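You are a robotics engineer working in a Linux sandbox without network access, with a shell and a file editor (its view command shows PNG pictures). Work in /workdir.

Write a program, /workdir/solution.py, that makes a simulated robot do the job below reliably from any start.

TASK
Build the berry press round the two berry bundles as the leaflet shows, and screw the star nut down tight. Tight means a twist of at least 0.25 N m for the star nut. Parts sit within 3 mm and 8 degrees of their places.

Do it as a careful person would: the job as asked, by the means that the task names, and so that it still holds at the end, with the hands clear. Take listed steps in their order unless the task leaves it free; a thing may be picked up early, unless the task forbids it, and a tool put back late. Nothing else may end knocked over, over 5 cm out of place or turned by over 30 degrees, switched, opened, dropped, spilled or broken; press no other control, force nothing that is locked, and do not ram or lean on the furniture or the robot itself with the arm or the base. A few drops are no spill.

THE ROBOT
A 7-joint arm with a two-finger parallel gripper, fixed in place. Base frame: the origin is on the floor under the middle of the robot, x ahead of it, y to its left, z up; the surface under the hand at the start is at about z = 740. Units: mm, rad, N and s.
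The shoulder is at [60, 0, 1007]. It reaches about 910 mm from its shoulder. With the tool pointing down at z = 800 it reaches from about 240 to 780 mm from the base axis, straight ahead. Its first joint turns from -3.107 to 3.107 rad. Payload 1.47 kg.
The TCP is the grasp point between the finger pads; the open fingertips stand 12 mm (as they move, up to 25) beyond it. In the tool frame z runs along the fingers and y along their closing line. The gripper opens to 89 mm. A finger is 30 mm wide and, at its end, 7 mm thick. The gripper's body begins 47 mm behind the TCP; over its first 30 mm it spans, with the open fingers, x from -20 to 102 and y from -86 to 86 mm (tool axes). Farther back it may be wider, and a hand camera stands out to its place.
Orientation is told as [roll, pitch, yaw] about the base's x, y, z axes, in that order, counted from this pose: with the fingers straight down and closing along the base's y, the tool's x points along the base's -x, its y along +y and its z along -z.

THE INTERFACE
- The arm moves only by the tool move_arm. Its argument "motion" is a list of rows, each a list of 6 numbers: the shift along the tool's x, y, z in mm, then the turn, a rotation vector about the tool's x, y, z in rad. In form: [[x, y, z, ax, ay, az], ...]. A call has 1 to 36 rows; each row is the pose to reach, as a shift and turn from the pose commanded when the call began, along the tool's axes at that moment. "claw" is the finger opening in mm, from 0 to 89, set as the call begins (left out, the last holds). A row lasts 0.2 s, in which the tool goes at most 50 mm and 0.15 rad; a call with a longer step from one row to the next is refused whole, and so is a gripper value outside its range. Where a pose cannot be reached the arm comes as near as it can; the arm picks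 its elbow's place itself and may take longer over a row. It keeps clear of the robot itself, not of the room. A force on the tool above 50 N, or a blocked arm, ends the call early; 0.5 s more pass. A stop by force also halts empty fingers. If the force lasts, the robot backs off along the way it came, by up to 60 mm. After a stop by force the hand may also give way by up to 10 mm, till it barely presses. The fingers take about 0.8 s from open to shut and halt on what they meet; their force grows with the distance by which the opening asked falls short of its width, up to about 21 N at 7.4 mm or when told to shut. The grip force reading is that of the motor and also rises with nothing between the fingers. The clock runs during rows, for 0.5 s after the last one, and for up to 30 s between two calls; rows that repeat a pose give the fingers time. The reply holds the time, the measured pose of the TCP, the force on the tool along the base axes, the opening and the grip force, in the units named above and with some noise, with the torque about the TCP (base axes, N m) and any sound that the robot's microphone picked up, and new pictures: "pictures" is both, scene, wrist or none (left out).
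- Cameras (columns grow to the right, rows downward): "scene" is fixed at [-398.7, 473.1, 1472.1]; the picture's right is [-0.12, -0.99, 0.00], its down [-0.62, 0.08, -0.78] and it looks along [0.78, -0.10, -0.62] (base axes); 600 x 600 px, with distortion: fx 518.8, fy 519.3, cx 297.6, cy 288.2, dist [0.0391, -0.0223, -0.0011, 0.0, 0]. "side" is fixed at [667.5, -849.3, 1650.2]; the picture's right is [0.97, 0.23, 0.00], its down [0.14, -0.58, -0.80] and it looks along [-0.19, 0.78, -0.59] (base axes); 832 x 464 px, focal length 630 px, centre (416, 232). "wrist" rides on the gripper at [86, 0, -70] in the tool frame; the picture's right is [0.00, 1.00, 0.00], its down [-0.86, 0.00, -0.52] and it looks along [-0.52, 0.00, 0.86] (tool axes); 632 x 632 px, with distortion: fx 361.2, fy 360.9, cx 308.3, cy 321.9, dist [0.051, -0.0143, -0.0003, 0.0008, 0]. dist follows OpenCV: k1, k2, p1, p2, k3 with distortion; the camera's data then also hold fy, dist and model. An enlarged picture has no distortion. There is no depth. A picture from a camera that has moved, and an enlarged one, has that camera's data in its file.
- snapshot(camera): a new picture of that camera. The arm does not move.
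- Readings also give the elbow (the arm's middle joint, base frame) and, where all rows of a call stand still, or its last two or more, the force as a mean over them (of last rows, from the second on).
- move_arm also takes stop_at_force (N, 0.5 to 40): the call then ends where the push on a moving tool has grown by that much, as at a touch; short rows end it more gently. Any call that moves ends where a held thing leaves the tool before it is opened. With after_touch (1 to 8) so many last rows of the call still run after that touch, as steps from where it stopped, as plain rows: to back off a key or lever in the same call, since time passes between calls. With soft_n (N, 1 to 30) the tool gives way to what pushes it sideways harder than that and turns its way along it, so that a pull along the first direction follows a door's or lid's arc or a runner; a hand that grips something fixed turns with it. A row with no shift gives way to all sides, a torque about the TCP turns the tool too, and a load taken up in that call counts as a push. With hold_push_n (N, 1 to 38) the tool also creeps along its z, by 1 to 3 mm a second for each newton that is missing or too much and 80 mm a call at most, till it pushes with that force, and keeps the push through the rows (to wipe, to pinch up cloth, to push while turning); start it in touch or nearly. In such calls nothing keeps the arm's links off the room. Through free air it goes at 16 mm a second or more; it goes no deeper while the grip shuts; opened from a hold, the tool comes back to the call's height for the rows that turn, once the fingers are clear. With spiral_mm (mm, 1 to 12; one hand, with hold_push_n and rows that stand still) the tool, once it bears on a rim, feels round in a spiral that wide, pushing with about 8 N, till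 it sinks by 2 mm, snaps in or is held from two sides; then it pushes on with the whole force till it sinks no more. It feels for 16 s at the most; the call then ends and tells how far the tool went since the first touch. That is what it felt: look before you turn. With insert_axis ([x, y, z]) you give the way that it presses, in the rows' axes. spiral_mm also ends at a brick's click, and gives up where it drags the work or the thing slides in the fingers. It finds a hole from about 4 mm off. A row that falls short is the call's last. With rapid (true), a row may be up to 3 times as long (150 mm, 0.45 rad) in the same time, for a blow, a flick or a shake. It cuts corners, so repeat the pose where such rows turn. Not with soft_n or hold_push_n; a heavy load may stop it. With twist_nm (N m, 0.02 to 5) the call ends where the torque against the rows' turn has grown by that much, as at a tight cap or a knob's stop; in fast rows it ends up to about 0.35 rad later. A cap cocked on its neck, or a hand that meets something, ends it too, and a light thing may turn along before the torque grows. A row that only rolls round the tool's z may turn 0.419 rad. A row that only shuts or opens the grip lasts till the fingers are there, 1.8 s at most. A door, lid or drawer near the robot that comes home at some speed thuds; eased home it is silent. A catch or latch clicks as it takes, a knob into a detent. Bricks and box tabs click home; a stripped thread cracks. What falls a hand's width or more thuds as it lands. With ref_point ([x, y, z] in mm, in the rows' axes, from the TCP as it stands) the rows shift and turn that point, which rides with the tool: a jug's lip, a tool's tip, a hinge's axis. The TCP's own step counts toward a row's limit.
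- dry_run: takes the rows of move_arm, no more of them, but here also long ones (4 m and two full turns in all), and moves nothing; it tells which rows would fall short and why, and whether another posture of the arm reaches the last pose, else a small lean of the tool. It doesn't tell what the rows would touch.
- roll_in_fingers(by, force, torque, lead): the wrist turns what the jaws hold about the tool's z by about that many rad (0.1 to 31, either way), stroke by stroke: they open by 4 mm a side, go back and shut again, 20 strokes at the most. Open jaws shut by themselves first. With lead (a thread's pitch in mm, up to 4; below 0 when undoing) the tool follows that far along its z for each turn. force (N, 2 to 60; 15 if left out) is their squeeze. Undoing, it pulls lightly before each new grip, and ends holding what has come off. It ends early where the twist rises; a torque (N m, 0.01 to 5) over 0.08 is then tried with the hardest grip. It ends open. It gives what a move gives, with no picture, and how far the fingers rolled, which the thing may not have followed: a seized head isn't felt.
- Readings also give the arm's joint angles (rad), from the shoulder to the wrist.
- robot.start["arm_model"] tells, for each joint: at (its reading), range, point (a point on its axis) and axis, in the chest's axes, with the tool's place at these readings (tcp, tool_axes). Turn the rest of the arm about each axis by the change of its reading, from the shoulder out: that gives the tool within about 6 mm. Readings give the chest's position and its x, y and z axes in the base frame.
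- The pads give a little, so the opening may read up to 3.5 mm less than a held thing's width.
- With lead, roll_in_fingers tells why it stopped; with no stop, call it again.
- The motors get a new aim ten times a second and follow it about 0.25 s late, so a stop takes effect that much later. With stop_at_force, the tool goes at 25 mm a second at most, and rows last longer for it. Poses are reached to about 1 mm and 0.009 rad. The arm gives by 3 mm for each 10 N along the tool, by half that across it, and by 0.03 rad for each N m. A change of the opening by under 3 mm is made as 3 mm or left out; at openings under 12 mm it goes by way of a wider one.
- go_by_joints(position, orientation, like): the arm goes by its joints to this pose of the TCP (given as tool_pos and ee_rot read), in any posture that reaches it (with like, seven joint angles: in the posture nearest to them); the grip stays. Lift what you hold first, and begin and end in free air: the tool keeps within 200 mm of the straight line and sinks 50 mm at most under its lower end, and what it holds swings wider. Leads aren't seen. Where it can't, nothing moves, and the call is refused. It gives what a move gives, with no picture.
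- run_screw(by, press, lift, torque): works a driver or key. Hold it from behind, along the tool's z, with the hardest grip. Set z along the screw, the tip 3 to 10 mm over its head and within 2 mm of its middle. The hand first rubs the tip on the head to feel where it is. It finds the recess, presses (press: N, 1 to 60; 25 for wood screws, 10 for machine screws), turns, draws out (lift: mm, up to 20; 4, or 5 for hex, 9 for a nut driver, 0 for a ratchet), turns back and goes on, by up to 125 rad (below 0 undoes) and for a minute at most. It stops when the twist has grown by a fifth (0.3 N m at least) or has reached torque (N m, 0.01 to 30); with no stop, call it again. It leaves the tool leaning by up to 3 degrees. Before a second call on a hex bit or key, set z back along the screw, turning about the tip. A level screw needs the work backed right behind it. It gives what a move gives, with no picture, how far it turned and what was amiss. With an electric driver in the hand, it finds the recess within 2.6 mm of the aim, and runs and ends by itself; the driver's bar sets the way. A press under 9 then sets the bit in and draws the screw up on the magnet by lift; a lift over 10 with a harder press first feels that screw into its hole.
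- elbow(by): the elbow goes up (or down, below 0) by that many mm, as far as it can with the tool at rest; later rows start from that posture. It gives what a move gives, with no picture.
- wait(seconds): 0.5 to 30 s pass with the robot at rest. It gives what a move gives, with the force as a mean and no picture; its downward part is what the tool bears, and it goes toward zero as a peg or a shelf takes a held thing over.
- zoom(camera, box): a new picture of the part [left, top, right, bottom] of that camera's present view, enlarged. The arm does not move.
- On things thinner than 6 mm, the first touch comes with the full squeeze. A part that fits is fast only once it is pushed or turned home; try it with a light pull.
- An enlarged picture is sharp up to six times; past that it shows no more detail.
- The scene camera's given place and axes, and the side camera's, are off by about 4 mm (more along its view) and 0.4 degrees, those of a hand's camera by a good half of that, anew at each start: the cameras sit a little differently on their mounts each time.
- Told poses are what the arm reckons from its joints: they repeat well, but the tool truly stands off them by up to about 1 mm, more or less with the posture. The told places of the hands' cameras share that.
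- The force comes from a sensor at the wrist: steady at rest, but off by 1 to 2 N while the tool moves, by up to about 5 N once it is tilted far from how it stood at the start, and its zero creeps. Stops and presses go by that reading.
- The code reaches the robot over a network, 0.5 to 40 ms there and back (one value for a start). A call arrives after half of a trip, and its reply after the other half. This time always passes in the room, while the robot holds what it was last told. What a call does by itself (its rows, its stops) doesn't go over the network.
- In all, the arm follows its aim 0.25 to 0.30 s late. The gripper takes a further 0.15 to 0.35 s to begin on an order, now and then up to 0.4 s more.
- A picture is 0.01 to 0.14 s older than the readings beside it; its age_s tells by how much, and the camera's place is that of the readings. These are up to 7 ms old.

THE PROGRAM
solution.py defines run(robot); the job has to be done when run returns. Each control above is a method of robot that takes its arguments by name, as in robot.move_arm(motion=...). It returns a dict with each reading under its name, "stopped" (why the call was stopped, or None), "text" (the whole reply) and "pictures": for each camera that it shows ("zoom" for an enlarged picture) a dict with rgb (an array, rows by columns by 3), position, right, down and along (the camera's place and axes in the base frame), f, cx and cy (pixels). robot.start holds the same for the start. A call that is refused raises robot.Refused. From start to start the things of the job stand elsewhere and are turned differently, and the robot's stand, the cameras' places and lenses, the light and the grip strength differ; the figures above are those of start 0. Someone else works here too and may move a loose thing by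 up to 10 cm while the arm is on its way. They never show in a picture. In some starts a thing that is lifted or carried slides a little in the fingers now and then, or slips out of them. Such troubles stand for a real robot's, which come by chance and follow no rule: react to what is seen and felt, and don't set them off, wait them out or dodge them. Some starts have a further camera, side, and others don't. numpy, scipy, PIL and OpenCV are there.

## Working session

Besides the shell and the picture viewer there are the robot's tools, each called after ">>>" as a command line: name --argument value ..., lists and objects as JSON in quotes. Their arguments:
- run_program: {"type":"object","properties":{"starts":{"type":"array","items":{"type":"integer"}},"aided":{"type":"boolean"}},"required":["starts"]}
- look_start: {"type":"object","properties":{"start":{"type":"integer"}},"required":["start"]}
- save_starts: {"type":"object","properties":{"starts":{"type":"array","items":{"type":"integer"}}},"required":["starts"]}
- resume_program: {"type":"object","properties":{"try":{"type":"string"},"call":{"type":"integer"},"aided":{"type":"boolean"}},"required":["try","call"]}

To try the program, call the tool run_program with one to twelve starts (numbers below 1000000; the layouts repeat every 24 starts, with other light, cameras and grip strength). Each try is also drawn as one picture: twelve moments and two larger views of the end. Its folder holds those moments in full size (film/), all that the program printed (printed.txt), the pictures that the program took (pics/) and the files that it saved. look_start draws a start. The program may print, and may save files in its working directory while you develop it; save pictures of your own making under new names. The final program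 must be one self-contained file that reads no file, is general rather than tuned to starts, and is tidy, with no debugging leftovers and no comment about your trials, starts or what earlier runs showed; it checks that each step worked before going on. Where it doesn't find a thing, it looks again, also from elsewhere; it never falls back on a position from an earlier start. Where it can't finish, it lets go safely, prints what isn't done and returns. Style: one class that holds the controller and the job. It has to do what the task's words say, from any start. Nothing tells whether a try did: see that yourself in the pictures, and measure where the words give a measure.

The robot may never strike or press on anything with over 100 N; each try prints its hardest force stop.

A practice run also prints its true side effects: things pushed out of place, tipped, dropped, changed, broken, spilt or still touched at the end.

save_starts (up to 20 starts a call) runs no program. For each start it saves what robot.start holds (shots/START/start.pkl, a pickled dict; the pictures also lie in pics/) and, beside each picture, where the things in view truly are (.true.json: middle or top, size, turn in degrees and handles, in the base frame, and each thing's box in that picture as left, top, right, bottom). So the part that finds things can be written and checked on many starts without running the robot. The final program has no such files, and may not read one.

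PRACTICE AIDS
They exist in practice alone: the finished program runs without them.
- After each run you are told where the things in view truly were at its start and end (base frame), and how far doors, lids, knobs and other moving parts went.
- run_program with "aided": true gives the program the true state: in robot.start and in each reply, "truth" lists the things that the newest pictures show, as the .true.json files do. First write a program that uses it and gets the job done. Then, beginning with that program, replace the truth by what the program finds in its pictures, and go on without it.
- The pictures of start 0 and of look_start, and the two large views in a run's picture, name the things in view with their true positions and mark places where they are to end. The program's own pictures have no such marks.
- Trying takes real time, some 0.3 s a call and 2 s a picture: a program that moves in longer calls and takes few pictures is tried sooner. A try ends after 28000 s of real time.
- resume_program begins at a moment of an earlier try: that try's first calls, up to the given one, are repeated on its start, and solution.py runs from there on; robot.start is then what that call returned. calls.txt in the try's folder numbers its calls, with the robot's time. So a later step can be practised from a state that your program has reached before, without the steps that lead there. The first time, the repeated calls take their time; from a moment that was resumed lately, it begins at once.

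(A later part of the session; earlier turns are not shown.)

```bash
cd /workdir && ls && wc -l src/*.py && cat src/a_geo.py
```

```text
dev
pics
runs
shots
solution.py
src
start0
  187 src/a_geo.py
  196 src/b_vis.py
  807 src/c_job.py
 1190 total
"""Builds the berry press in the leaflet's order and screws the star nut tight.

The hand camera finds the parts by colour and outline and measures them by fitting their shapes to the
edges in its pictures. Grips and routes are chosen by checking a model of the hand against those shapes.
Units are mm, rad and N. A pose is a 4 x 4 matrix; a part's origin is the middle of its underside.
"""
from itertools import product
from types import SimpleNamespace as Record

import cv2
import numpy as np
from numpy.linalg import inv, norm
from scipy.optimize import least_squares
from scipy.spatial import cKDTree
from scipy.spatial.transform import Rotation

UP = np.array([0.0, 0.0, 1.0])
FINGERS_DOWN = np.diag([-1.0, 1.0, -1.0, 1.0])


# ---------------------------------------------------------------- poses

def twist(vector):
    """The pose made of a shift and a rotation vector."""
    pose = np.eye(4)
    pose[:3, :3] = Rotation.from_rotvec(vector[3:]).as_matrix()
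    pose[:3, 3] = vector[:3]
    return pose


def untwist(pose):
    return np.r_[pose[:3, 3], Rotation.from_matrix(pose[:3, :3]).as_rotvec()]


def at(x=0.0, y=0.0, z=0.0, yaw=0.0):
    return twist([x, y, z, 0, 0, yaw])


def pitched(angle):
    return twist([0, 0, 0, 0, angle, 0])


def rolled(angle):
    return twist([0, 0, 0, angle, 0, 0])


def shifted(pose, by):
    return at(*by) @ pose


def apply(pose, points):
    return np.asarray(points, float) @ pose[:3, :3].T + pose[:3, 3]


def yaw_of(pose):
    return np.arctan2(pose[1, 0], pose[0, 0])


def wrapped(angle):
    return (angle + np.pi) % (2 * np.pi) - np.pi


def unit(vectors):
    return vectors / (norm(vectors, axis=-1, keepdims=True) + 1e-12)


# ---------------------------------------------------------------- shapes

def lathe(profile, sides=40, centre=(0, 0)):
    """Rings of a body of revolution; the profile (radius, height) runs up its outside."""
    angles = np.arange(sides) * 2 * np.pi / sides
    return np.array([np.c_[centre[0] + r * np.cos(angles), centre[1] + r * np.sin(angles), np.full(sides, z)]
                     for r, z in profile])


def prism(outline, profile, yaw=0.0):
    """Rings of a closed prism over a counter-clockwise outline; the profile holds (inset, height)."""
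    outline = np.array(outline, float)
    inward = unit(np.roll(outline, -1, 0) - outline) @ [[0, 1], [-1, 0]]
    mitre = inward + np.roll(inward, 1, 0)
    mitre /= (mitre * inward).sum(1)[:, None]
    rings = [np.c_[outline + inset * mitre, np.full(len(outline), z)] for inset, z in profile]
    caps = [np.tile(ring.mean(0), (len(outline), 1)) for ring in (rings[0], rings[-1])]
    return apply(at(yaw=yaw), [caps[0], *rings, caps[1]])


def rectangle(x0, x1, y0, y1):
    return [(x0, y0), (x1, y0), (x1, y1), (x0, y1)]


def mirrored(half):
    """A counter-clockwise outline from its half at positive y."""
    return half + [(x, -y) for x, y in half[::-1]]


def box(x0, x1, y0, y1, z0, z1, yaw=0.0):
    return prism(rectangle(x0, x1, y0, y1), [(0, z0), (0, z1)], yaw)


def solid(*bodies):
    """A mesh: faces as three corners and a normal, edges as two ends and the normals on either side."""
    faces, edges = [], []
    for a in bodies:
        b = np.roll(a, -1, 1)
        normal = unit(np.cross(b[1:] - a[:-1], a[1:] - b[:-1]))
        faces += [np.stack([a[:-1], b[:-1], b[1:], normal], 2), np.stack([a[:-1], b[1:], a[1:], normal], 2)]
        edges += [np.stack([a[1:-1], b[1:-1], normal[:-1], normal[1:]], 2),
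                  np.stack([a[:-1], a[1:], normal, np.roll(normal, 1, 1)], 2)]
    faces, edges = (np.concatenate([block.reshape(-1, 4, 3) for block in blocks]) for blocks in (faces, edges))
    area = norm(np.cross(faces[:, 1] - faces[:, 0], faces[:, 2] - faces[:, 0]), axis=1)
    return Record(faces=faces[area > 1e-6], edges=edges[norm(edges[:, 1] - edges[:, 0], axis=1) > 0.2])


def moved(mesh, pose):
    faces, edges = mesh.faces @ pose[:3, :3].T, mesh.edges @ pose[:3, :3].T
    faces[:, :3] += pose[:3, 3]
    edges[:, :2] += pose[:3, 3]
    return Record(faces=faces, edges=edges)


def surface_points(mesh, gap):
    """Points on the mesh, about a gap apart, its corners among them."""
    points = [mesh.faces[:, :3].reshape(-1, 3)]
    for a, b, c, _ in mesh.faces:
        count = int(max(norm(b - a), norm(c - a), norm(c - b)) / gap) + 1
        u, v = np.nonzero(np.add.outer(np.arange(count + 1), np.arange(count + 1)) <= count)
        points.append(a + (np.outer(u, b - a) + np.outer(v, c - a)) / count)
    points = np.concatenate(points)
    return points[np.unique(np.round(points / gap), axis=0, return_index=True)[1]]


def base_mesh():
    def decagon(profile):
        return lathe([(apothem / np.cos(np.pi / 10), z) for apothem, z in profile], 10)

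    tray = lathe([(87, 17), (87, 33.5), (84, 33.5), (84, 22), (0, 22)], 48)
    outer = decagon([(64, 22), (64, 40), (60, 40), (58.5, 37), (58.5, 22)])
    inner = decagon([(45.5, 22), (45.5, 37), (44, 40), (42, 40), (40.5, 37), (40.5, 22)])
    wedges = [prism(mirrored([(59.8, 4.25), (47.4, 0.2)]), [(-1.5, 22), (-1.5, 37), (0, 40)], k * np.pi / 5)
              for k in range(10)]
    rib = prism(rectangle(-46, 46, -6.5, 6.5), [(0, 22), (0, 31.5), (3.5, 34.5)])
    spindle = lathe([(6, 22), (6, 166), (4, 168), (0, 168)], 24)
    feet = [box(70, 104, -13, 13, 0, 4, k * 2 * np.pi / 3) for k in range(3)]
    spout = prism(mirrored([(107, 9), (86, 15)]), [(0, 18), (0, 24)], np.pi)
    return solid(tray, outer, inner, rib, spindle, spout, *wedges, *feet)


def hoop_mesh(profile):
    return solid(lathe(profile, 56), box(63, 84, -7.7, 7.7, 0, 14), box(-84, -63, -7.7, 7.7, 0, 14))


def nut_mesh():
    lobes = [lathe([(0, 5), (5.5, 5), (5.5, 16.2), (4.7, 17), (0, 17)], 12, 18.4 * at(yaw=k * np.pi / 3)[:2, 0])
             for k in range(6)]
    return solid(lathe([(6.3, 0), (18, 0), (18, 18), (17, 19), (6.3, 19), (6.3, 0)], 30), *lobes)


BUNDLE_OUTLINE = mirrored([(14.1, 5), (12.8, 11), (10.2, 18.8), (2, 27.4), (-7.7, 27.8), (-13.4, 23.5), (-14.9, 8)])
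MESHES = {
    'base': base_mesh(),
    'leaflet': solid(apply(rolled(np.pi / 2), prism([(0, 0), (145, 0), (145, 263)], [(0, -209), (0, 209)]))),
    'rack': solid(box(-105, 105, -24, 24, 0, 26)),
    'bundle': solid(prism(BUNDLE_OUTLINE, [(2.7, 0), (0, 7), (0, 65), (2.7, 72)])),
    'stave': solid(prism(rectangle(-6, 6, -12, 12), [(2.5, 0), (0, 4), (0, 96), (2.5, 100)])),
    'black hoop': hoop_mesh([(60.5, 0), (63.5, 0), (63.5, 14), (60.5, 14), (60.5, 0)]),
    'top hoop': hoop_mesh([(60.5, 0), (63.5, 0), (63.5, 17), (50, 17), (50, 14), (60.5, 14), (60.5, 0)]),
    'plate': solid(lathe([(6.7, 0), (43.5, 0), (43.5, 13.2), (42.7, 14), (17, 14), (17, 39.2), (16.2, 40), (6.7, 40),
                          (6.7, 0)])),
    'block': solid(box(-35, 35, -14, 14, 0, 22), lathe([(6.52, 22), (6.52, 22.02), (6.5, 22.02)], 20)),
    'nut': nut_mesh(),
}


def finger_tip(opening):
    """How far the finger tips stand beyond the TCP."""
    return np.sqrt(55 ** 2 - (opening / 2 - 9) ** 2) - 29.9


def hand_boxes(opening):
    """The hand as boxes (x0, x1, y0, y1, z0, z1) in the tool frame; the two finger pads come first."""
    half, tip = opening / 2, finger_tip(opening)
    finger = [(16, 0, 7, 40, 0), (9, 7, 13, 46, 8), (14, -4, 10, 62, 40), (7, 13, 20, 70, 40), (7, 20, 27, 75, 46),
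              (7, 27, 37, 85, 53), (7, 37, 47, 95, 58)]
    boxes = [(-x, x, *sorted((side * (half + y0), side * (half + y1))), tip - back, tip - front)
             for x, y0, y1, back, front in finger for side in (1, -1)]
    return np.array(boxes + [(-20, 28, -51, 51, -80, -47), (-39, 37, -51, 51, -150, -80), (-56, -32, -17, 17, -119, -82),
                             (76, 108, -14, 14, -100, -64), (35, 80, -14, 14, -128, -92), (-48, 48, -48, 48, -300, -150)])
```

```bash
cd /workdir && cat src/b_vis.py
```

```text
# ---------------------------------------------------------------- pictures

def project(view, points):
    local = apply(inv(view.camera), points)
    return view.focal * local[..., :2] / np.maximum(local[..., 2:], 1.0) + view.centre


def on_level(view, pixels, z):
    """Where the rays through these pixels meet the level z."""
    flat = (np.asarray(pixels, float) - view.centre) / view.focal
    rays = np.concatenate([flat, np.ones_like(flat[..., :1])], -1) @ view.camera[:3, :3].T
    return view.camera[:3, 3] + rays * (z - view.camera[2, 3]) / np.minimum(rays[..., 2:], -1e-3)


def sampled(image, pixels, border=cv2.BORDER_CONSTANT):
    pixels = pixels.astype(np.float32)
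    return cv2.remap(image, pixels[..., 0], pixels[..., 1], cv2.INTER_LINEAR, borderMode=border)


def facing(faces, eye):
    return faces[((eye - faces[:, 0]) * faces[:, 3]).sum(1) > 0]


def filled(triangles, shape):
    mask = np.zeros(shape, np.uint8)
    for triangle in np.round(np.clip(triangles, -2e4, 2e4) * 8).astype(np.int32):
        cv2.fillConvexPoly(mask, triangle, 1, cv2.LINE_8, 3)
    return mask


def silhouette(view, faces):
    faces = facing(faces, view.camera[:3, 3])[:, :3]
    ahead = (apply(inv(view.camera), faces)[..., 2] > 1).all(1)
    return filled(project(view, faces[ahead]), view.tone.shape[:2])


def hidden(eye, points, faces):
    """Which of the points lie behind a face."""
    faces = facing(faces, eye)
    a, b, c = (faces[:, k] - eye for k in range(3))
    rays = points - eye
    face, point = np.nonzero((np.cross(a, b) @ rays.T < 0) & (np.cross(b, c) @ rays.T < 0) & (np.cross(c, a) @ rays.T < 0))
    share = (a[face] * faces[face, 3]).sum(1) / (rays[point] * faces[face, 3]).sum(1)
    result = np.zeros(len(points), bool)
    result[point[(1 - share) * norm(rays[point], axis=1) > 0.4]] = True
    return result


def visible_edges(mesh, eye, blockers, gap=2.0):
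    """Points on the outline and the creases that the eye sees, with their directions."""
    a, b, left, right = (mesh.edges[:, k] for k in range(4))
    sees_left, sees_right = ((eye - a) * left).sum(1) > 0, ((eye - a) * right).sum(1) > 0
    shown = np.nonzero((sees_left != sees_right) | (sees_left & ((left * right).sum(1) < 0.8)))[0]
    counts = np.maximum(1, np.round(norm(b - a, axis=1)[shown] / gap)).astype(int)
    edge = np.repeat(shown, counts)
    share = (np.arange(len(edge)) - np.repeat(np.cumsum(counts) - counts, counts) + 0.5) / np.repeat(counts, counts)
    points = a[edge] + (b - a)[edge] * share[:, None]
    free = ~hidden(eye, points, np.concatenate([mesh.faces, blockers]))
    return points[free], unit(b - a)[edge][free]


def match_edges(view, mesh, blockers, reach):
    """Pairs the mesh's edges with the picture's: points, directions across, gaps, weights and tolerances."""
    eye = view.camera[:3, 3]
    points, along = visible_edges(mesh, eye, blockers)
    pixels = project(view, points)
    inside = ((pixels > 4) & (pixels < np.array(view.tone.shape[1::-1]) - 5)).all(1)
    points, along, pixels = points[inside], along[inside], pixels[inside]
    if not len(points):
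        return points, along, np.zeros(0), np.zeros(0), np.zeros(0)
    across = unit(np.cross(along, points - eye))
    tangent = unit(project(view, points + 0.1 * along) - pixels)
    normal = tangent @ [[0, 1], [-1, 0]]
    scale = ((project(view, points + 0.1 * across) - pixels) * normal).sum(1) / 0.1
    width = np.maximum(reach * np.abs(scale), 1.0)[:, None]
    span = int(3 * np.median(width)) + 4
    steps = np.arange(-span, span + 1)
    line = pixels[:, None] + steps[None, :, None] * normal[:, None]
    tone = sum(sampled(view.tone, line + side * tangent[:, None], cv2.BORDER_REPLICATE) for side in (-2, 0, 2)) / 3
    slope = norm(tone[:, 2:] - tone[:, :-2], axis=2) / 2
    crest = (slope[:, 1:-1] >= slope[:, :-2]) & (slope[:, 1:-1] > slope[:, 2:])
    merit = crest * np.minimum(slope[:, 1:-1], 0.15) ** 0.7 * np.exp(-0.5 * (steps[2:-2] / width) ** 2)
    row, best = np.arange(len(points)), merit.argmax(1)
    before, peak, after = (slope[row, best + k] for k in range(3))
    offset = steps[2:-2][best] + np.clip(0.5 * (before - after) / np.minimum(before - 2 * peak + after, -1e-9), -0.5, 0.5)
    weight = np.clip((peak - 0.008) / 0.03, 0, 1) * (merit[row, best] > 0)
    return points, across, offset / scale, weight, np.maximum(0.5, 1.2 / np.abs(scale))


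def fit(views, mesh, pose, spread, blockers, frame=None, reaches=(2, 1.2, 0.7, 0.4, 0.3)):
    """Moves a mesh onto the edges in the views, within a spread of shifts and turns in the given frame."""
    frame = pose if frame is None else frame
    spread = np.array(spread, float) + 1e-7
    state = np.zeros(6)
    for reach in reaches:
        pivot = frame @ twist(state * spread)
        shape = moved(mesh, pivot @ inv(frame) @ pose)
        found = [match_edges(view, shape, np.concatenate([view.hand, blockers]), reach) for view in views]
        points, across, gaps, weights, limits = (np.concatenate(items) for items in zip(*found))
        rows = np.c_[across @ frame[:3, :3], np.cross(points - pivot[:3, 3], across) @ frame[:3, :3]] * spread
        change = np.zeros(6)
        for _ in range(8):
            trust = 4 * weights / (1 + ((rows @ change - gaps) / (reach * limits)) ** 2)
            change = np.linalg.solve((rows.T * trust) @ rows + np.eye(6), (rows.T * trust) @ gaps - state)
        state += change
    hits = weights * (np.abs(rows @ change - gaps) < limits)
    return Record(pose=frame @ twist(state * spread) @ inv(frame) @ pose, quality=hits.sum() / (len(hits) + 5))


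def align(view, mesh, poses, blockers, shifts):
    """Of these poses, each tried at these shifts, the one whose edges lie best on the picture's."""
    slope = np.abs(cv2.Sobel(view.tone, -1, 1, 0)) + np.abs(cv2.Sobel(view.tone, -1, 0, 1))
    slope = cv2.GaussianBlur(np.minimum(norm(slope, axis=2) / 8, 0.05), (0, 0), 1.5)
    points, _ = visible_edges(moved(mesh, poses[0]), view.camera[:3, 3], np.concatenate([view.hand, blockers]))
    points = apply(inv(poses[0]), points[::len(points) // 400 + 1])
    if not len(points):
        return poses[0]
    merit = np.array([sampled(slope, project(view, apply(pose, points) + shifts[:, None])).mean(1) for pose in poses])
    best, shift = np.unravel_index(merit.argmax(), merit.shape)
    return shifted(poses[best], shifts[shift])


def lattice(axes, *spans, step=0.8):
    """Shifts along the given axes (columns), up to a span to either side."""
    return np.array(list(product(*(np.arange(-span, span + 0.01, step) for span in spans)))) @ axes.T


# Shades of each colour from lit to dark, as log red/green, log blue/green and log green over the table's.
SHADES = {
    'table': [(0, 0, 0.2), (0, 0, -0.35)],
    'paper': [(-0.025, 0.095, 0.35), (-0.02, 0.09, -0.2)],
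    'purple': [(0.40, 0.37, -0.4), (0.50, 0.30, -1.2), (0.40, 0.20, -1.5), (0.22, 0.14, -0.8)],
    'brown': [(0.12, 0.09, -0.35), (0.22, -0.02, -0.5), (0.31, -0.12, -0.9), (0.37, -0.20, -1.3), (0.24, -0.12, -1.4)],
    'tan': [(0.15, -0.14, 0.05), (0.17, -0.17, -0.4), (0.23, -0.30, -0.85)],
    'red': [(0.12, 0.18, -0.2), (0.40, 0.16, -0.6), (0.70, 0.11, -1.05), (1.0, 0.03, -1.5), (1.5, -0.05, -2.5)],
    'black': [(0, 0.12, -0.9), (0.01, 0.02, -0.75), (0.03, -0.02, -1.8)],
    'grey': [(-0.095, 0.19, 0.3), (-0.09, 0.17, -0.2), (-0.035, 0.05, -0.6)],
}


def tint_of(rgb):
    red, green, blue = cv2.split(np.log(cv2.GaussianBlur(rgb.astype(np.float32), (0, 0), 1.0) + 6))
    return np.dstack([red - green, blue - green, green])


def likeness(tint, colours):
    """From -1 to 1: how much more the tints look like one of these colours than like any other."""
    scale = np.array([0.035, 0.035, 0.25], np.float32)
    own, other = np.full(tint.shape[:-1], 99.0, np.float32), np.full(tint.shape[:-1], 5.0, np.float32)
    for colour, shades in SHADES.items():
        shades = np.array(shades, np.float32) / scale
        nearest = own if colour in colours else other
        for first, run in zip(shades, np.diff(shades, axis=0)):
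            offset = tint / scale - first
            offset -= np.clip(offset @ run / (run @ run), 0, 1)[..., None] * run
            np.minimum(nearest, norm(offset, axis=-1) + (0 if colour in (*colours, 'table') else 1.5), out=nearest)
    return np.clip((other - own) / 1.5, -1, 1)


def level_grid(centre, half, step):
    """A square of points on the level of its centre; columns run along x and rows along y."""
    line = np.arange(-round(half / step), round(half / step) + 1) * step
    x, y = np.meshgrid(line, line)
    return np.dstack([x, y, 0 * x]) + centre


def evidence(view, grid, colours):
    """The likeness on a grid; zero where the view has nothing to tell."""
    pixels = project(view, grid)
    return likeness(sampled(view.tint, pixels), colours) * sampled(view.open, pixels)


def outline_search(views, mesh, colours, poses, radius, step):
    """Slides the outlines of a mesh over the views; the poses share one place. Gives score and best pose."""
    corners = [apply(pose, mesh.faces[:, :3]) for pose in poses]
    centre = (corners[0].min((0, 1)) + corners[0].max((0, 1))) / 2
    reach = round(radius / step)
    scores = np.zeros((len(poses), 2 * reach + 1, 2 * reach + 1), np.float32)
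    rim = np.ones((2 * round(4 / step) + 1,) * 2, np.uint8)
    for view in views:
        eye = view.camera[:3, 3]
        cast = [(eye + (c - eye) * (eye[2] - centre[2]) / np.maximum(eye[2] - c[..., 2:], 20) - centre)[..., :2] / step
                for c in corners]
        half = min(int(np.abs(cast).max()) + len(rim), 250)
        seen = evidence(view, level_grid(centre, (half + reach) * step, step), colours)
        if not seen.any():
            continue
        for score, triangles in zip(scores, cast):
            inside = filled(triangles + half, (2 * half + 1,) * 2)
            around = cv2.dilate(inside, rim) - inside
            score += cv2.matchTemplate(seen, inside / np.float32(inside.sum() + 1), cv2.TM_CCORR)
            score -= cv2.matchTemplate(np.maximum(seen, 0), around / np.float32(around.sum() + 1), cv2.TM_CCORR)
    best, row, column = np.unravel_index(scores.argmax(), scores.shape)
    return scores.max(), shifted(poses[best], [(column - reach) * step, (row - reach) * step, 0])
```

```bash
cd /workdir && sed -n 1,420p src/c_job.py
```

```text
# ---------------------------------------------------------------- the parts and their places

TABLE_Z = 740.0
FLOOR = 22.0
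SPINDLE_TOP = 168.0
THREAD_PITCH = 2.0
TIGHT = 0.25
PLAY = 10.0
LEANS = [0, 10, -10, 16, -16, 22, -22, 30, -30, 38, -38, 46, -46, 55, -55]
POINTS = {kind: surface_points(mesh, 12 if kind == 'leaflet' else 3) for kind, mesh in MESHES.items()}
RACK_SLOTS = [at(44 * k, 0, 8) for k in range(-2, 3)]
NO_FACES = np.zeros((0, 4, 3))


def evenly(count):
    return [at(yaw=k * 2 * np.pi / count) for k in range(count)]


def grips(anchors, width, depths, leans=LEANS, offsets=(0,), cost=0.0):
    """Tool poses in a part's frame: closing along an anchor's y, the finger tips a depth beyond it."""
    return [Record(tool=anchor @ FINGERS_DOWN @ pitched(np.radians(lean)) @ at(offset, 0, depth - finger_tip(width)),
                   width=width, cost=cost + abs(lean) / 20 + (max(depths) - depth) / 6 + abs(offset) / 8)
            for anchor, depth, lean, offset in product(anchors, depths, leans, offsets)]


def side_grips(anchors, width, side):
    """Slanting grips that stop short of a side, so that a part lying on that side can be stood up."""
    return [Record(tool=anchor @ at(sign * (side - 2.5)) @ FINGERS_DOWN @ pitched(-sign * np.radians(lean))
                   @ at(sign * 16, 0, -finger_tip(width)), width=width, cost=3 + abs(lean - 45) / 20)
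            for anchor, sign, lean in product(anchors, (1, -1), (35, 45, 55, 65))]


def bar_grips(anchors, width, thickness, depths, offsets=(0,)):
    """Grips on a bar's top end, across its width (along y) and across its thickness (along x)."""
    result = []
    for yaw, across, other in ((0, width, thickness), (np.pi / 2, thickness, width)):
        tops = [anchor @ at(yaw=yaw) for anchor in anchors]
        result += grips(tops, across, depths, offsets=offsets)
        result += side_grips([top @ at(z=-depth) for top in tops for depth in depths[::2]], across, other / 2)
    return result


def hoop_grips(top, wall):
    lugs = [at(radius, 0, 14) @ turn for radius in (81.5, 83.5) for turn in evenly(2)]
    walls = [at(yaw=np.radians(a)) @ at(0, 63.5 - wall / 2, top) @ turn for a in range(-48, 49, 16) for turn in evenly(2)]
    return (grips(lugs, 16, (11, 8), [0, 3, -3, 6, -6, 10, -10, 22, -22])
            + grips(walls, wall, (top - 3, top - 7, top - 11), [0, 16, -16, 30, -30, 42, -42], cost=2))


# For each kind, in the leaflet's order: the turns that leave it the same, whether it is the same upside down, the
# other ways it can lie, its places in the base's frame, the heights above them from which it is lined up, how far
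# it may be left to sink by itself, and its grips.
QUARTER = np.pi / 2
KINDS = {
    'bundle': Record(colours=['purple'], turns=evenly(1), flips=True,
                     lies=[pitched(-QUARTER), pitched(QUARTER), rolled(QUARTER)],
                     places=[at(yaw=side * QUARTER) @ at(23.5, 0, FLOOR) for side in (1, -1)], looks=(155, 30),
                     drops=(0.5,), grips=bar_grips([at(-1, 0, 72) @ turn for turn in evenly(2)], 56, 30, (26, 20))),
    'stave': Record(colours=['brown'], turns=evenly(2), flips=True, lies=[pitched(QUARTER), rolled(QUARTER)],
                    places=[at(yaw=np.radians(18 + 36 * k)) @ at(52, 0, FLOOR) for k in range(10)], looks=(110, 26),
                    drops=(0.5, 4, 7), grips=bar_grips([at(z=100)], 24, 12, (22, 18, 14), (0, 3, -3))),
    'black hoop': Record(colours=['black'], turns=evenly(2), flips=True, lies=[], places=[at(0, 0, 40, QUARTER)],
                         looks=(145, 90), drops=(0.5,), grips=hoop_grips(14, 3)),
    'top hoop': Record(colours=['grey'], turns=evenly(2), flips=False, lies=[], places=[at(0, 0, FLOOR + 86, QUARTER)],
                       looks=(77, 22), drops=(0.5,), grips=hoop_grips(17, 13.5)),
    'plate': Record(colours=['tan'], turns=evenly(12), flips=False, lies=[], places=[at(z=FLOOR + 72)], looks=(84,),
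                    drops=(0.5,), grips=grips([at(z=40)], 34, (20, 15))),
    'block': Record(colours=['brown'], turns=evenly(2), flips=True, lies=[rolled(QUARTER), pitched(QUARTER)],
                    places=[at(0, 0, FLOOR + 112, QUARTER)], looks=(44,), drops=(0.5,),
                    grips=bar_grips([at(z=22)], 28, 70, (17, 13, 9))),
    'nut': Record(colours=['red'], turns=evenly(6), flips=False, lies=[], places=[at(z=SPINDLE_TOP)], looks=(10,),
                  drops=(0.0,), grips=grips([at(z=19)], 43, (15, 11, 7))),
}


def alike(kind):
    """The motions that leave a part of this kind looking the same."""
    flip = at(z=POINTS[kind][:, 2].max()) @ rolled(np.pi)
    return KINDS[kind].turns + [flip @ turn for turn in KINDS[kind].turns if KINDS[kind].flips]


def resting(kind, lie, spot):
    """The pose of a part that lies in this way with its middle over a spot on the table."""
    points = apply(lie, POINTS[kind])
    return shifted(lie, np.r_[spot[:2] - (points.min(0) + points.max(0))[:2] / 2, TABLE_Z - points[:, 2].min()])


def middle(thing):
    return apply(thing.pose, UP * POINTS[thing.kind][:, 2].max() / 2)


def faces_of(things):
    return np.concatenate([NO_FACES] + [moved(MESHES[thing.kind], thing.pose).faces for thing in things])


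def box_gap(boxes, points):
    """The least distance between points and boxes, up to 20 mm."""
    low, high = boxes[:, 0::2], boxes[:, 1::2]
    points = points[((points > low.min(0) - 20) & (points < high.max(0) + 20)).all(1)][:, None]
    return np.sqrt((np.maximum(0, np.maximum(low - points, points - high)) ** 2).sum(2).min(initial=400))


def box_corners(boxes):
    return np.concatenate([boxes[:, list(picks)] for picks in product((0, 1), (2, 3), (4, 5))])


class PressBuilder:
    """The controller of arm, hand and camera, and the job."""

    def __init__(self, robot):
        self.robot = robot
        self.note(robot.start)
        model = robot.start['arm_model']
        chest = np.array(robot.start['chest position'], float)
        self.joint_zero, self.joint_range = np.array(model['at']), np.array(model['range'])
        self.joint_points, self.joint_axes = model['point'] + chest, unit(np.array(model['axis'], float))
        self.model_tool = at(*(model['tcp'] + chest))
        self.model_tool[:3, :3] = Rotation.from_matrix(np.array(model['tool_axes']).T).as_matrix()
        self.shoulder = self.joint_points[0]
        self.mount = np.eye(4)
        self.table_tint = np.zeros(3, np.float32)
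        self.table_outline = None
        self.lens = self.view_of(robot.start['pictures']['wrist'])
        self.camera_in_tool = inv(self.tool) @ self.lens.camera
        self.things = []
        self.base = None
        self.held = None
        self.in_hand = np.eye(4)
        self.grip_width = 0.0

    # ------------------------------------------------------------ arm

    def note(self, reply):
        self.reading = reply
        self.opening = float(reply['opening'])
        self.tool = at(*reply['tool_pos'])
        self.tool[:3, :3] = Rotation.from_euler('xyz', reply['ee_rot']).as_matrix() @ FINGERS_DOWN[:3, :3]
        return not reply['stopped']

    def forward(self, joints):
        """The tool's pose at these joint angles, with the joints' axes and points."""
        pose, axes, points = np.eye(4), [], []
        turns = Rotation.from_rotvec(self.joint_axes * (joints - self.joint_zero)[:, None]).as_matrix()
        for turn, axis, point in zip(turns, self.joint_axes, self.joint_points):
            axes.append(pose[:3, :3] @ axis)
            points.append(pose[:3, :3] @ point + pose[:3, 3])
            pose[:3, 3] += pose[:3, :3] @ (point - turn @ point)
            pose[:3, :3] = pose[:3, :3] @ turn
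        return pose @ self.model_tool, np.array(axes), np.array(points)

    def posture(self, tool):
        """Joint angles for a tool pose with the elbow up and every joint short of its stops, or None."""
        wrist = apply(tool, [0, 0, -247]) - self.shoulder
        if norm(wrist) > 725:
            return None
        bearing = np.arctan2(wrist[1], wrist[0])
        joints = np.array([bearing, 0.3, 0, 1.6, 0, 1.3, wrapped(bearing - np.arctan2(-tool[0, 1], tool[1, 1]) + np.pi)])
        free = [0, 1, 3, 4, 5, 6]
        for _ in range(30):
            pose, axes, points = self.forward(joints)
            error = np.r_[(tool - pose)[:3, 3], 300 * Rotation.from_matrix(tool[:3, :3] @ pose[:3, :3].T).as_rotvec()]
            if np.abs(error).max() < 0.3:
                joints[6] = wrapped(joints[6])
                inside = (joints > self.joint_range[:, 0] + 0.12) & (joints < self.joint_range[:, 1] - 0.12)
                return joints if inside.all() and joints[3] < 2.5 and abs(joints[4]) < 1.9 else None
            jacobian = np.vstack([np.cross(axes, pose[:3, 3] - points).T, 300 * axes.T])[:, free]
            change = np.linalg.solve(jacobian.T @ jacobian + 100 * np.eye(6), jacobian.T @ error)
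            joints[free] += change * min(1, 0.4 / np.abs(change).max())
        return None

    def reach(self, *tools):
        """The joint angles at the first of these poses, if the arm can go through them all in one posture."""
        postures = []
        for tool in tools:
            postures.append(self.posture(tool))
            if postures[-1] is None or np.abs(postures[-1] - postures[0]).max() > 1.2:
                return None
        return postures[0]

    def move(self, goal, step=20.0, rest=0, **options):
        """Moves the tool straight to a pose, by a step a row; False if something stopped it."""
        while True:
            way = untwist(inv(self.tool) @ goal)
            count = int(max(norm(way[:3]) / step, norm(way[3:]) / 0.1)) + 1
            rows = [(way * k / count).tolist() for k in range(1, min(count, 36 - rest) + 1)]
            free = self.note(self.robot.move_arm(motion=rows + rows[-1:] * rest, **options))
            left = norm((goal - self.tool)[:3, 3])
            if not free or len(rows) == count or left > norm(way[:3]) - step:
                return free

    def set_fingers(self, opening):
        opening = float(min(opening, 89))
        for _ in range(2):
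            if abs(opening - self.opening) < 2.5:
                return
            self.note(self.robot.move_arm(motion=[[0.0] * 6], claw=opening))
            if opening == 0:
                return

    def swing(self, joints, splits=2):
        """Turns the joints evenly to these angles, in halves where the tool would swing wide."""
        start = np.array(self.reading['joint angles'])
        path = np.array([self.forward(start + (joints - start) * share)[0][:3, 3] for share in np.linspace(0, 1, 9)])
        line = np.linspace(path[0], path[-1], 9)
        if not splits or (norm(path - line, axis=1).max() < 170 and path[:, 2].min() > line[:, 2].min() - 35):
            goal = self.forward(joints)[0]
            angles = Rotation.from_matrix((goal @ FINGERS_DOWN)[:3, :3]).as_euler('xyz')
            try:
                return self.note(self.robot.go_by_joints(position=goal[:3, 3].tolist(), orientation=angles.tolist(),
                                                         like=joints.tolist()))
            except self.robot.Refused:
                pass
        return splits > 0 and self.swing((start + joints) / 2, splits - 1) and self.swing(joints, splits - 1)

    def obstacles(self, without=None):
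        return np.concatenate([np.zeros((0, 3))] + [apply(thing.pose, POINTS[thing.kind]) for thing in self.things
                                                    if thing is not without and thing.pose is not None])

    def clearance(self, tool, boxes, points):
        return min(box_gap(boxes, apply(inv(tool), points)), apply(tool, box_corners(boxes))[:, 2].min() - TABLE_Z)

    def route(self, goal):
        """Poses by which the arm, turning its joints evenly, gets to the goal without touching anything."""
        points = self.obstacles(self.held)
        boxes = hand_boxes(self.opening)
        load = None
        if self.held:
            load = np.c_[POINTS[self.held.kind].min(0), POINTS[self.held.kind].max(0)].reshape(1, 6)

        def room(joints):
            tool, _, arm = self.forward(joints)
            gaps = [self.clearance(tool, boxes, points), norm(points[::8] - arm[5], axis=1).min(initial=999) - 65]
            if load is not None:
                gaps.append(self.clearance(tool @ self.in_hand, load, points))
            return min(gaps)

        def raised(tool, z):
            inward = unit((self.shoulder - tool[:3, 3]) * [1, 1, 0])
            for pull in (0, 25, 60, 110):
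                pose = shifted(tool, UP * (z - tool[2, 3]) + pull * inward)
                if self.posture(pose) is not None:
                    return [pose]
            return []

        def clear(first, last):
            count = int(np.abs(last - first) @ [700, 700, 500, 600, 300, 300, 200] / 25) + 2
            ends = [(0.7 * room(end), self.forward(end)[0][:3, 3]) for end in (first, last)]
            for joints in np.linspace(first, last, count + 1)[1:-1]:
                spot = self.forward(joints)[0][:3, 3]
                if room(joints) < min(15, *(gap + 0.06 * norm(spot - end) for gap, end in ends)):
                    return False
            return True

        if self.posture(goal) is None:
            return None
        for z in (0, 900, 950, 1000, 1050, 1100, 1160):
            poses = [pose for end in (self.tool, goal) if z > end[2, 3] + 15 for pose in raised(end, z)] + [goal]
            joints = [np.array(self.reading['joint angles'])] + [self.posture(pose) for pose in poses]
            if all(room(via) >= 15 for via in joints[1:-1]) and all(clear(*leg) for leg in zip(joints, joints[1:])):
                return poses
        return None

    def travel(self, goal):
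        poses = self.route(goal)
        return poses is not None and all(self.swing(self.posture(pose)) for pose in poses)

    # ------------------------------------------------------------ camera

    def view_of(self, picture):
        camera = at(*picture['position'])
        camera[:3, :3] = Rotation.from_matrix(np.array([picture[k] for k in ('right', 'down', 'along')]).T).as_matrix()
        rgb = picture['rgb']
        return Record(camera=camera @ self.mount, focal=picture['f'], centre=np.array([picture['cx'], picture['cy']]),
                      tone=cv2.GaussianBlur(np.log(rgb.astype(np.float32) + 20), (0, 0), 0.8),
                      tint=tint_of(rgb) - self.table_tint, hand=NO_FACES, open=np.ones(rgb.shape[:2], np.float32))

    def look(self, points=None, margin=12):
        """A picture from the hand camera, enlarged round the given points."""
        size = np.array(self.lens.tone.shape[1::-1])
        low, side = np.zeros(2), size.min()
        if points is not None:
            self.lens.camera = self.tool @ self.camera_in_tool @ self.mount
            pixels = np.clip(project(self.lens, points), 0, size)
            side = np.clip(np.ptp(pixels, axis=0).max() + 2 * margin, 140, side)
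            low = np.clip((pixels.min(0) + pixels.max(0) - side) / 2, 0, size - side)
        reply = self.robot.zoom(camera='wrist', box=[int(v) for v in (*low, *(low + side))])
        view = self.view_of(reply['pictures']['zoom'])
        view.hand = moved(solid(*[box(*b) for b in hand_boxes(self.opening)[:15]]), self.tool).faces
        return view

    def look_from(self, eye, yaw, pitch, points=None):
        """Takes the camera to a place, the tool turned and tipped back as given, and looks; None if it cannot."""
        tool = at(*eye, yaw) @ pitched(pitch) @ FINGERS_DOWN @ at(*-self.camera_in_tool[:3, 3])
        return self.look(points) if self.travel(tool) else None

    def overview(self, bearings, radius=600, height=560):
        """Pictures straight down from high above the table."""
        tilt = np.arccos(self.camera_in_tool[2, 2])
        views = [self.look_from(apply(at(*self.shoulder[:2], TABLE_Z + height, bearing), [radius, 0, 0]), bearing + np.pi, tilt)
                 for bearing in bearings]
        return [view for view in views if view]

    def cover(self, views, things, table_only=False):
        """Marks in the views what the hand and these things take up, so that searches pass it over."""
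        faces = faces_of(things)
        for view in views:
            taken = cv2.dilate(silhouette(view, view.hand), np.ones((9, 9))) | cv2.dilate(silhouette(view, faces), np.ones((5, 5)))
            view.open = 1 - taken.astype(np.float32)
            if table_only:
                height, width = taken.shape
                spots = on_level(view, np.dstack(np.meshgrid(np.arange(width), np.arange(height))), TABLE_Z)
                view.open *= self.from_edge(spots) > 0

    def from_edge(self, points):
        """How far points lie within the table's edge."""
        corners = self.table_outline
        inward = unit(np.roll(corners, -1, 0) - corners) @ [[0, 1], [-1, 0]]
        return (np.asarray(points)[..., :2] @ inward.T - (corners * inward).sum(1)).min(-1)

    def others(self, thing):
        return [other for other in self.things if other is not thing and other.pose is not None]

    def near(self, thing, distance=330):
        """The faces of the things that may stand in front of this one."""
        return faces_of(other for other in self.others(thing) if thing.pose is None or norm((other.pose - thing.pose)[:2, 3]) < distance)

    # ------------------------------------------------------------ finding the things

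    def spot_base(self):
        """The base's rough place: the best red disc of its size in the fixed camera's picture."""
        view = self.view_of(self.robot.start['pictures']['scene'])
        grid = level_grid([*self.shoulder[:2], TABLE_Z + 30], 900, 4)
        tint = sampled(view.tint, project(view, grid))
        red = np.clip((tint[..., 0] - 0.4) / 0.35, 0, 1) * (tint[..., 1] < 0.25) * (tint[..., 1] > -0.35)
        red *= apply(inv(view.camera), grid)[..., 2] > 100
        radius = 4 * np.hypot(*np.mgrid[-32:33, -32:33])
        score = cv2.filter2D(red, -1, np.where(radius < 87, 1.0, np.where(radius < 125, -0.7, 0)))
        return grid[np.unravel_index(score.argmax(), score.shape)]

    def seek(self, views, mesh, colours, pose, period, radius):
        """The best match of a mesh within a radius of a pose, turned every way; gives score and pose."""
        yaws = np.arange(0, period - 0.01, np.pi / 12)
        _, pose = outline_search(views, mesh, colours, [self.spun(mesh, pose, yaw) for yaw in yaws], radius, 3)
        yaws = np.linspace(-0.18, 0.18, 7)
        return outline_search(views, mesh, colours, [self.spun(mesh, pose, yaw) for yaw in yaws], 12, 1.5)

    @staticmethod
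    def spun(mesh, pose, yaw):
        pivot = at(*apply(pose, UP * mesh.faces[:, :3, 2].max() / 2))
        return pivot @ at(yaw=yaw) @ inv(pivot) @ pose

    def likely_spots(self, views, colours, height):
        """The spots on the table where these colours show most."""
        grid = level_grid(apply(self.base.pose, UP * height), 750, 5)
        heat = cv2.GaussianBlur(sum(np.maximum(evidence(view, grid, colours), 0) for view in views), (0, 0), 4)
        spots = []
        for _ in range(4):
            row, column = np.unravel_index(heat.argmax(), heat.shape)
            if not spots or heat[row, column] > 0.02:
                spots.append(grid[row, column])
            cv2.circle(heat, (int(column), int(row)), 18, 0, -1)
        return spots

    def seek_part(self, views, part, fallen):
        """Looks for a part in the views, standing or, if it may have fallen, lying any way."""
        kind = KINDS[part.kind]
        self.cover(views, self.others(part), True)
        ways = [(at(), 2 * np.pi / len(kind.turns))] + [(lie, np.pi) for lie in kind.lies if fallen]
        matches = [self.seek(views, MESHES[part.kind], kind.colours, resting(part.kind, lie, spot), period, 90)
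                   for spot in self.likely_spots(views, kind.colours, 15) for lie, period in ways]
        score, pose = max(matches, key=lambda match: match[0])
        part.pose = pose if score > 0.15 else None
        self.trace('found', part, views[-1], pose, score=score, all=[round(float(m[0]), 2) for m in matches])

    def add(self, kind, pose):
        self.things.append(Record(kind=kind, pose=pose, place=None, last_seen=self.base and self.base.pose[:3, 3]))
        return self.things[-1]

    def find_base(self):
        rough = self.spot_base()
        bearing = np.arctan2(*(rough - self.shoulder)[1::-1])
        views = self.overview([bearing - 0.6, bearing + 0.6, bearing])
        if not views:
            raise RuntimeError('the table cannot be looked at')
        around = level_grid([*rough[:2], TABLE_Z], 200, 4)
        self.table_tint = np.median(sampled(views[-1].tint, project(views[-1], around)).reshape(-1, 3), 0)
        for view in views:
            view.tint -= self.table_tint
        self.cover(views, [])
        score, pose = self.seek(views[-1:], MESHES['base'], ['red'], at(*rough[:2], TABLE_Z), 2 * np.pi, 90)
        if score < 0.4:
            raise RuntimeError('the base is not to be seen')
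        self.base = self.add('base', fit(views[-1:], MESHES['base'], pose, [3, 3, 8, 0, 0, 0.05], NO_FACES).pose)
        self.base.pose[2, 3] = TABLE_Z
        return views

    def find_table_and_leaflet(self, views):
        self.cover(views, [self.base])
        grid = level_grid(self.base.pose[:3, 3], 750, 5)
        top = np.any([evidence(view, grid, ['table']) > 0.3 for view in views], 0).astype(np.uint8)
        top = cv2.morphologyEx(cv2.morphologyEx(top, cv2.MORPH_CLOSE, np.ones((3, 3))), cv2.MORPH_OPEN, np.ones((7, 7)))
        _, labels, sizes, _ = cv2.connectedComponentsWithStats(top)
        spots = grid[labels == 1 + sizes[1:, cv2.CC_STAT_AREA].argmax(), :2].astype(np.float32)
        self.table_outline = cv2.boxPoints(cv2.minAreaRect(spots)).astype(float)
        pose = self.base.pose @ at(200)
        for radius, step in ((150, 8), (60, 4), (20, 4)):
            poses = [pose @ at(yaw=radius * share) for share in np.linspace(-0.001, 0.001, 7)]
            score, pose = outline_search(views, MESHES['leaflet'], ['paper'], poses, radius, step)
        if score > 0.1:
            self.add('leaflet', pose)

    def calibrate(self, views):
        """Finds how the camera sits on the hand, and the base's pose, from views of the base from all sides."""
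        centre = self.base.pose[:3, 3]
        bearing = np.arctan2(*(centre - self.shoulder)[1::-1])
        sightings = []
        for turn, back, height, pitch in ((np.pi, 20, 320, 0.45), (-1.6, 150, 290, 0), (-0.3, 120, 310, 0), (1.4, 150, 290, 0)):
            eye = apply(at(*centre, bearing + turn), [-back, 0, height])
```

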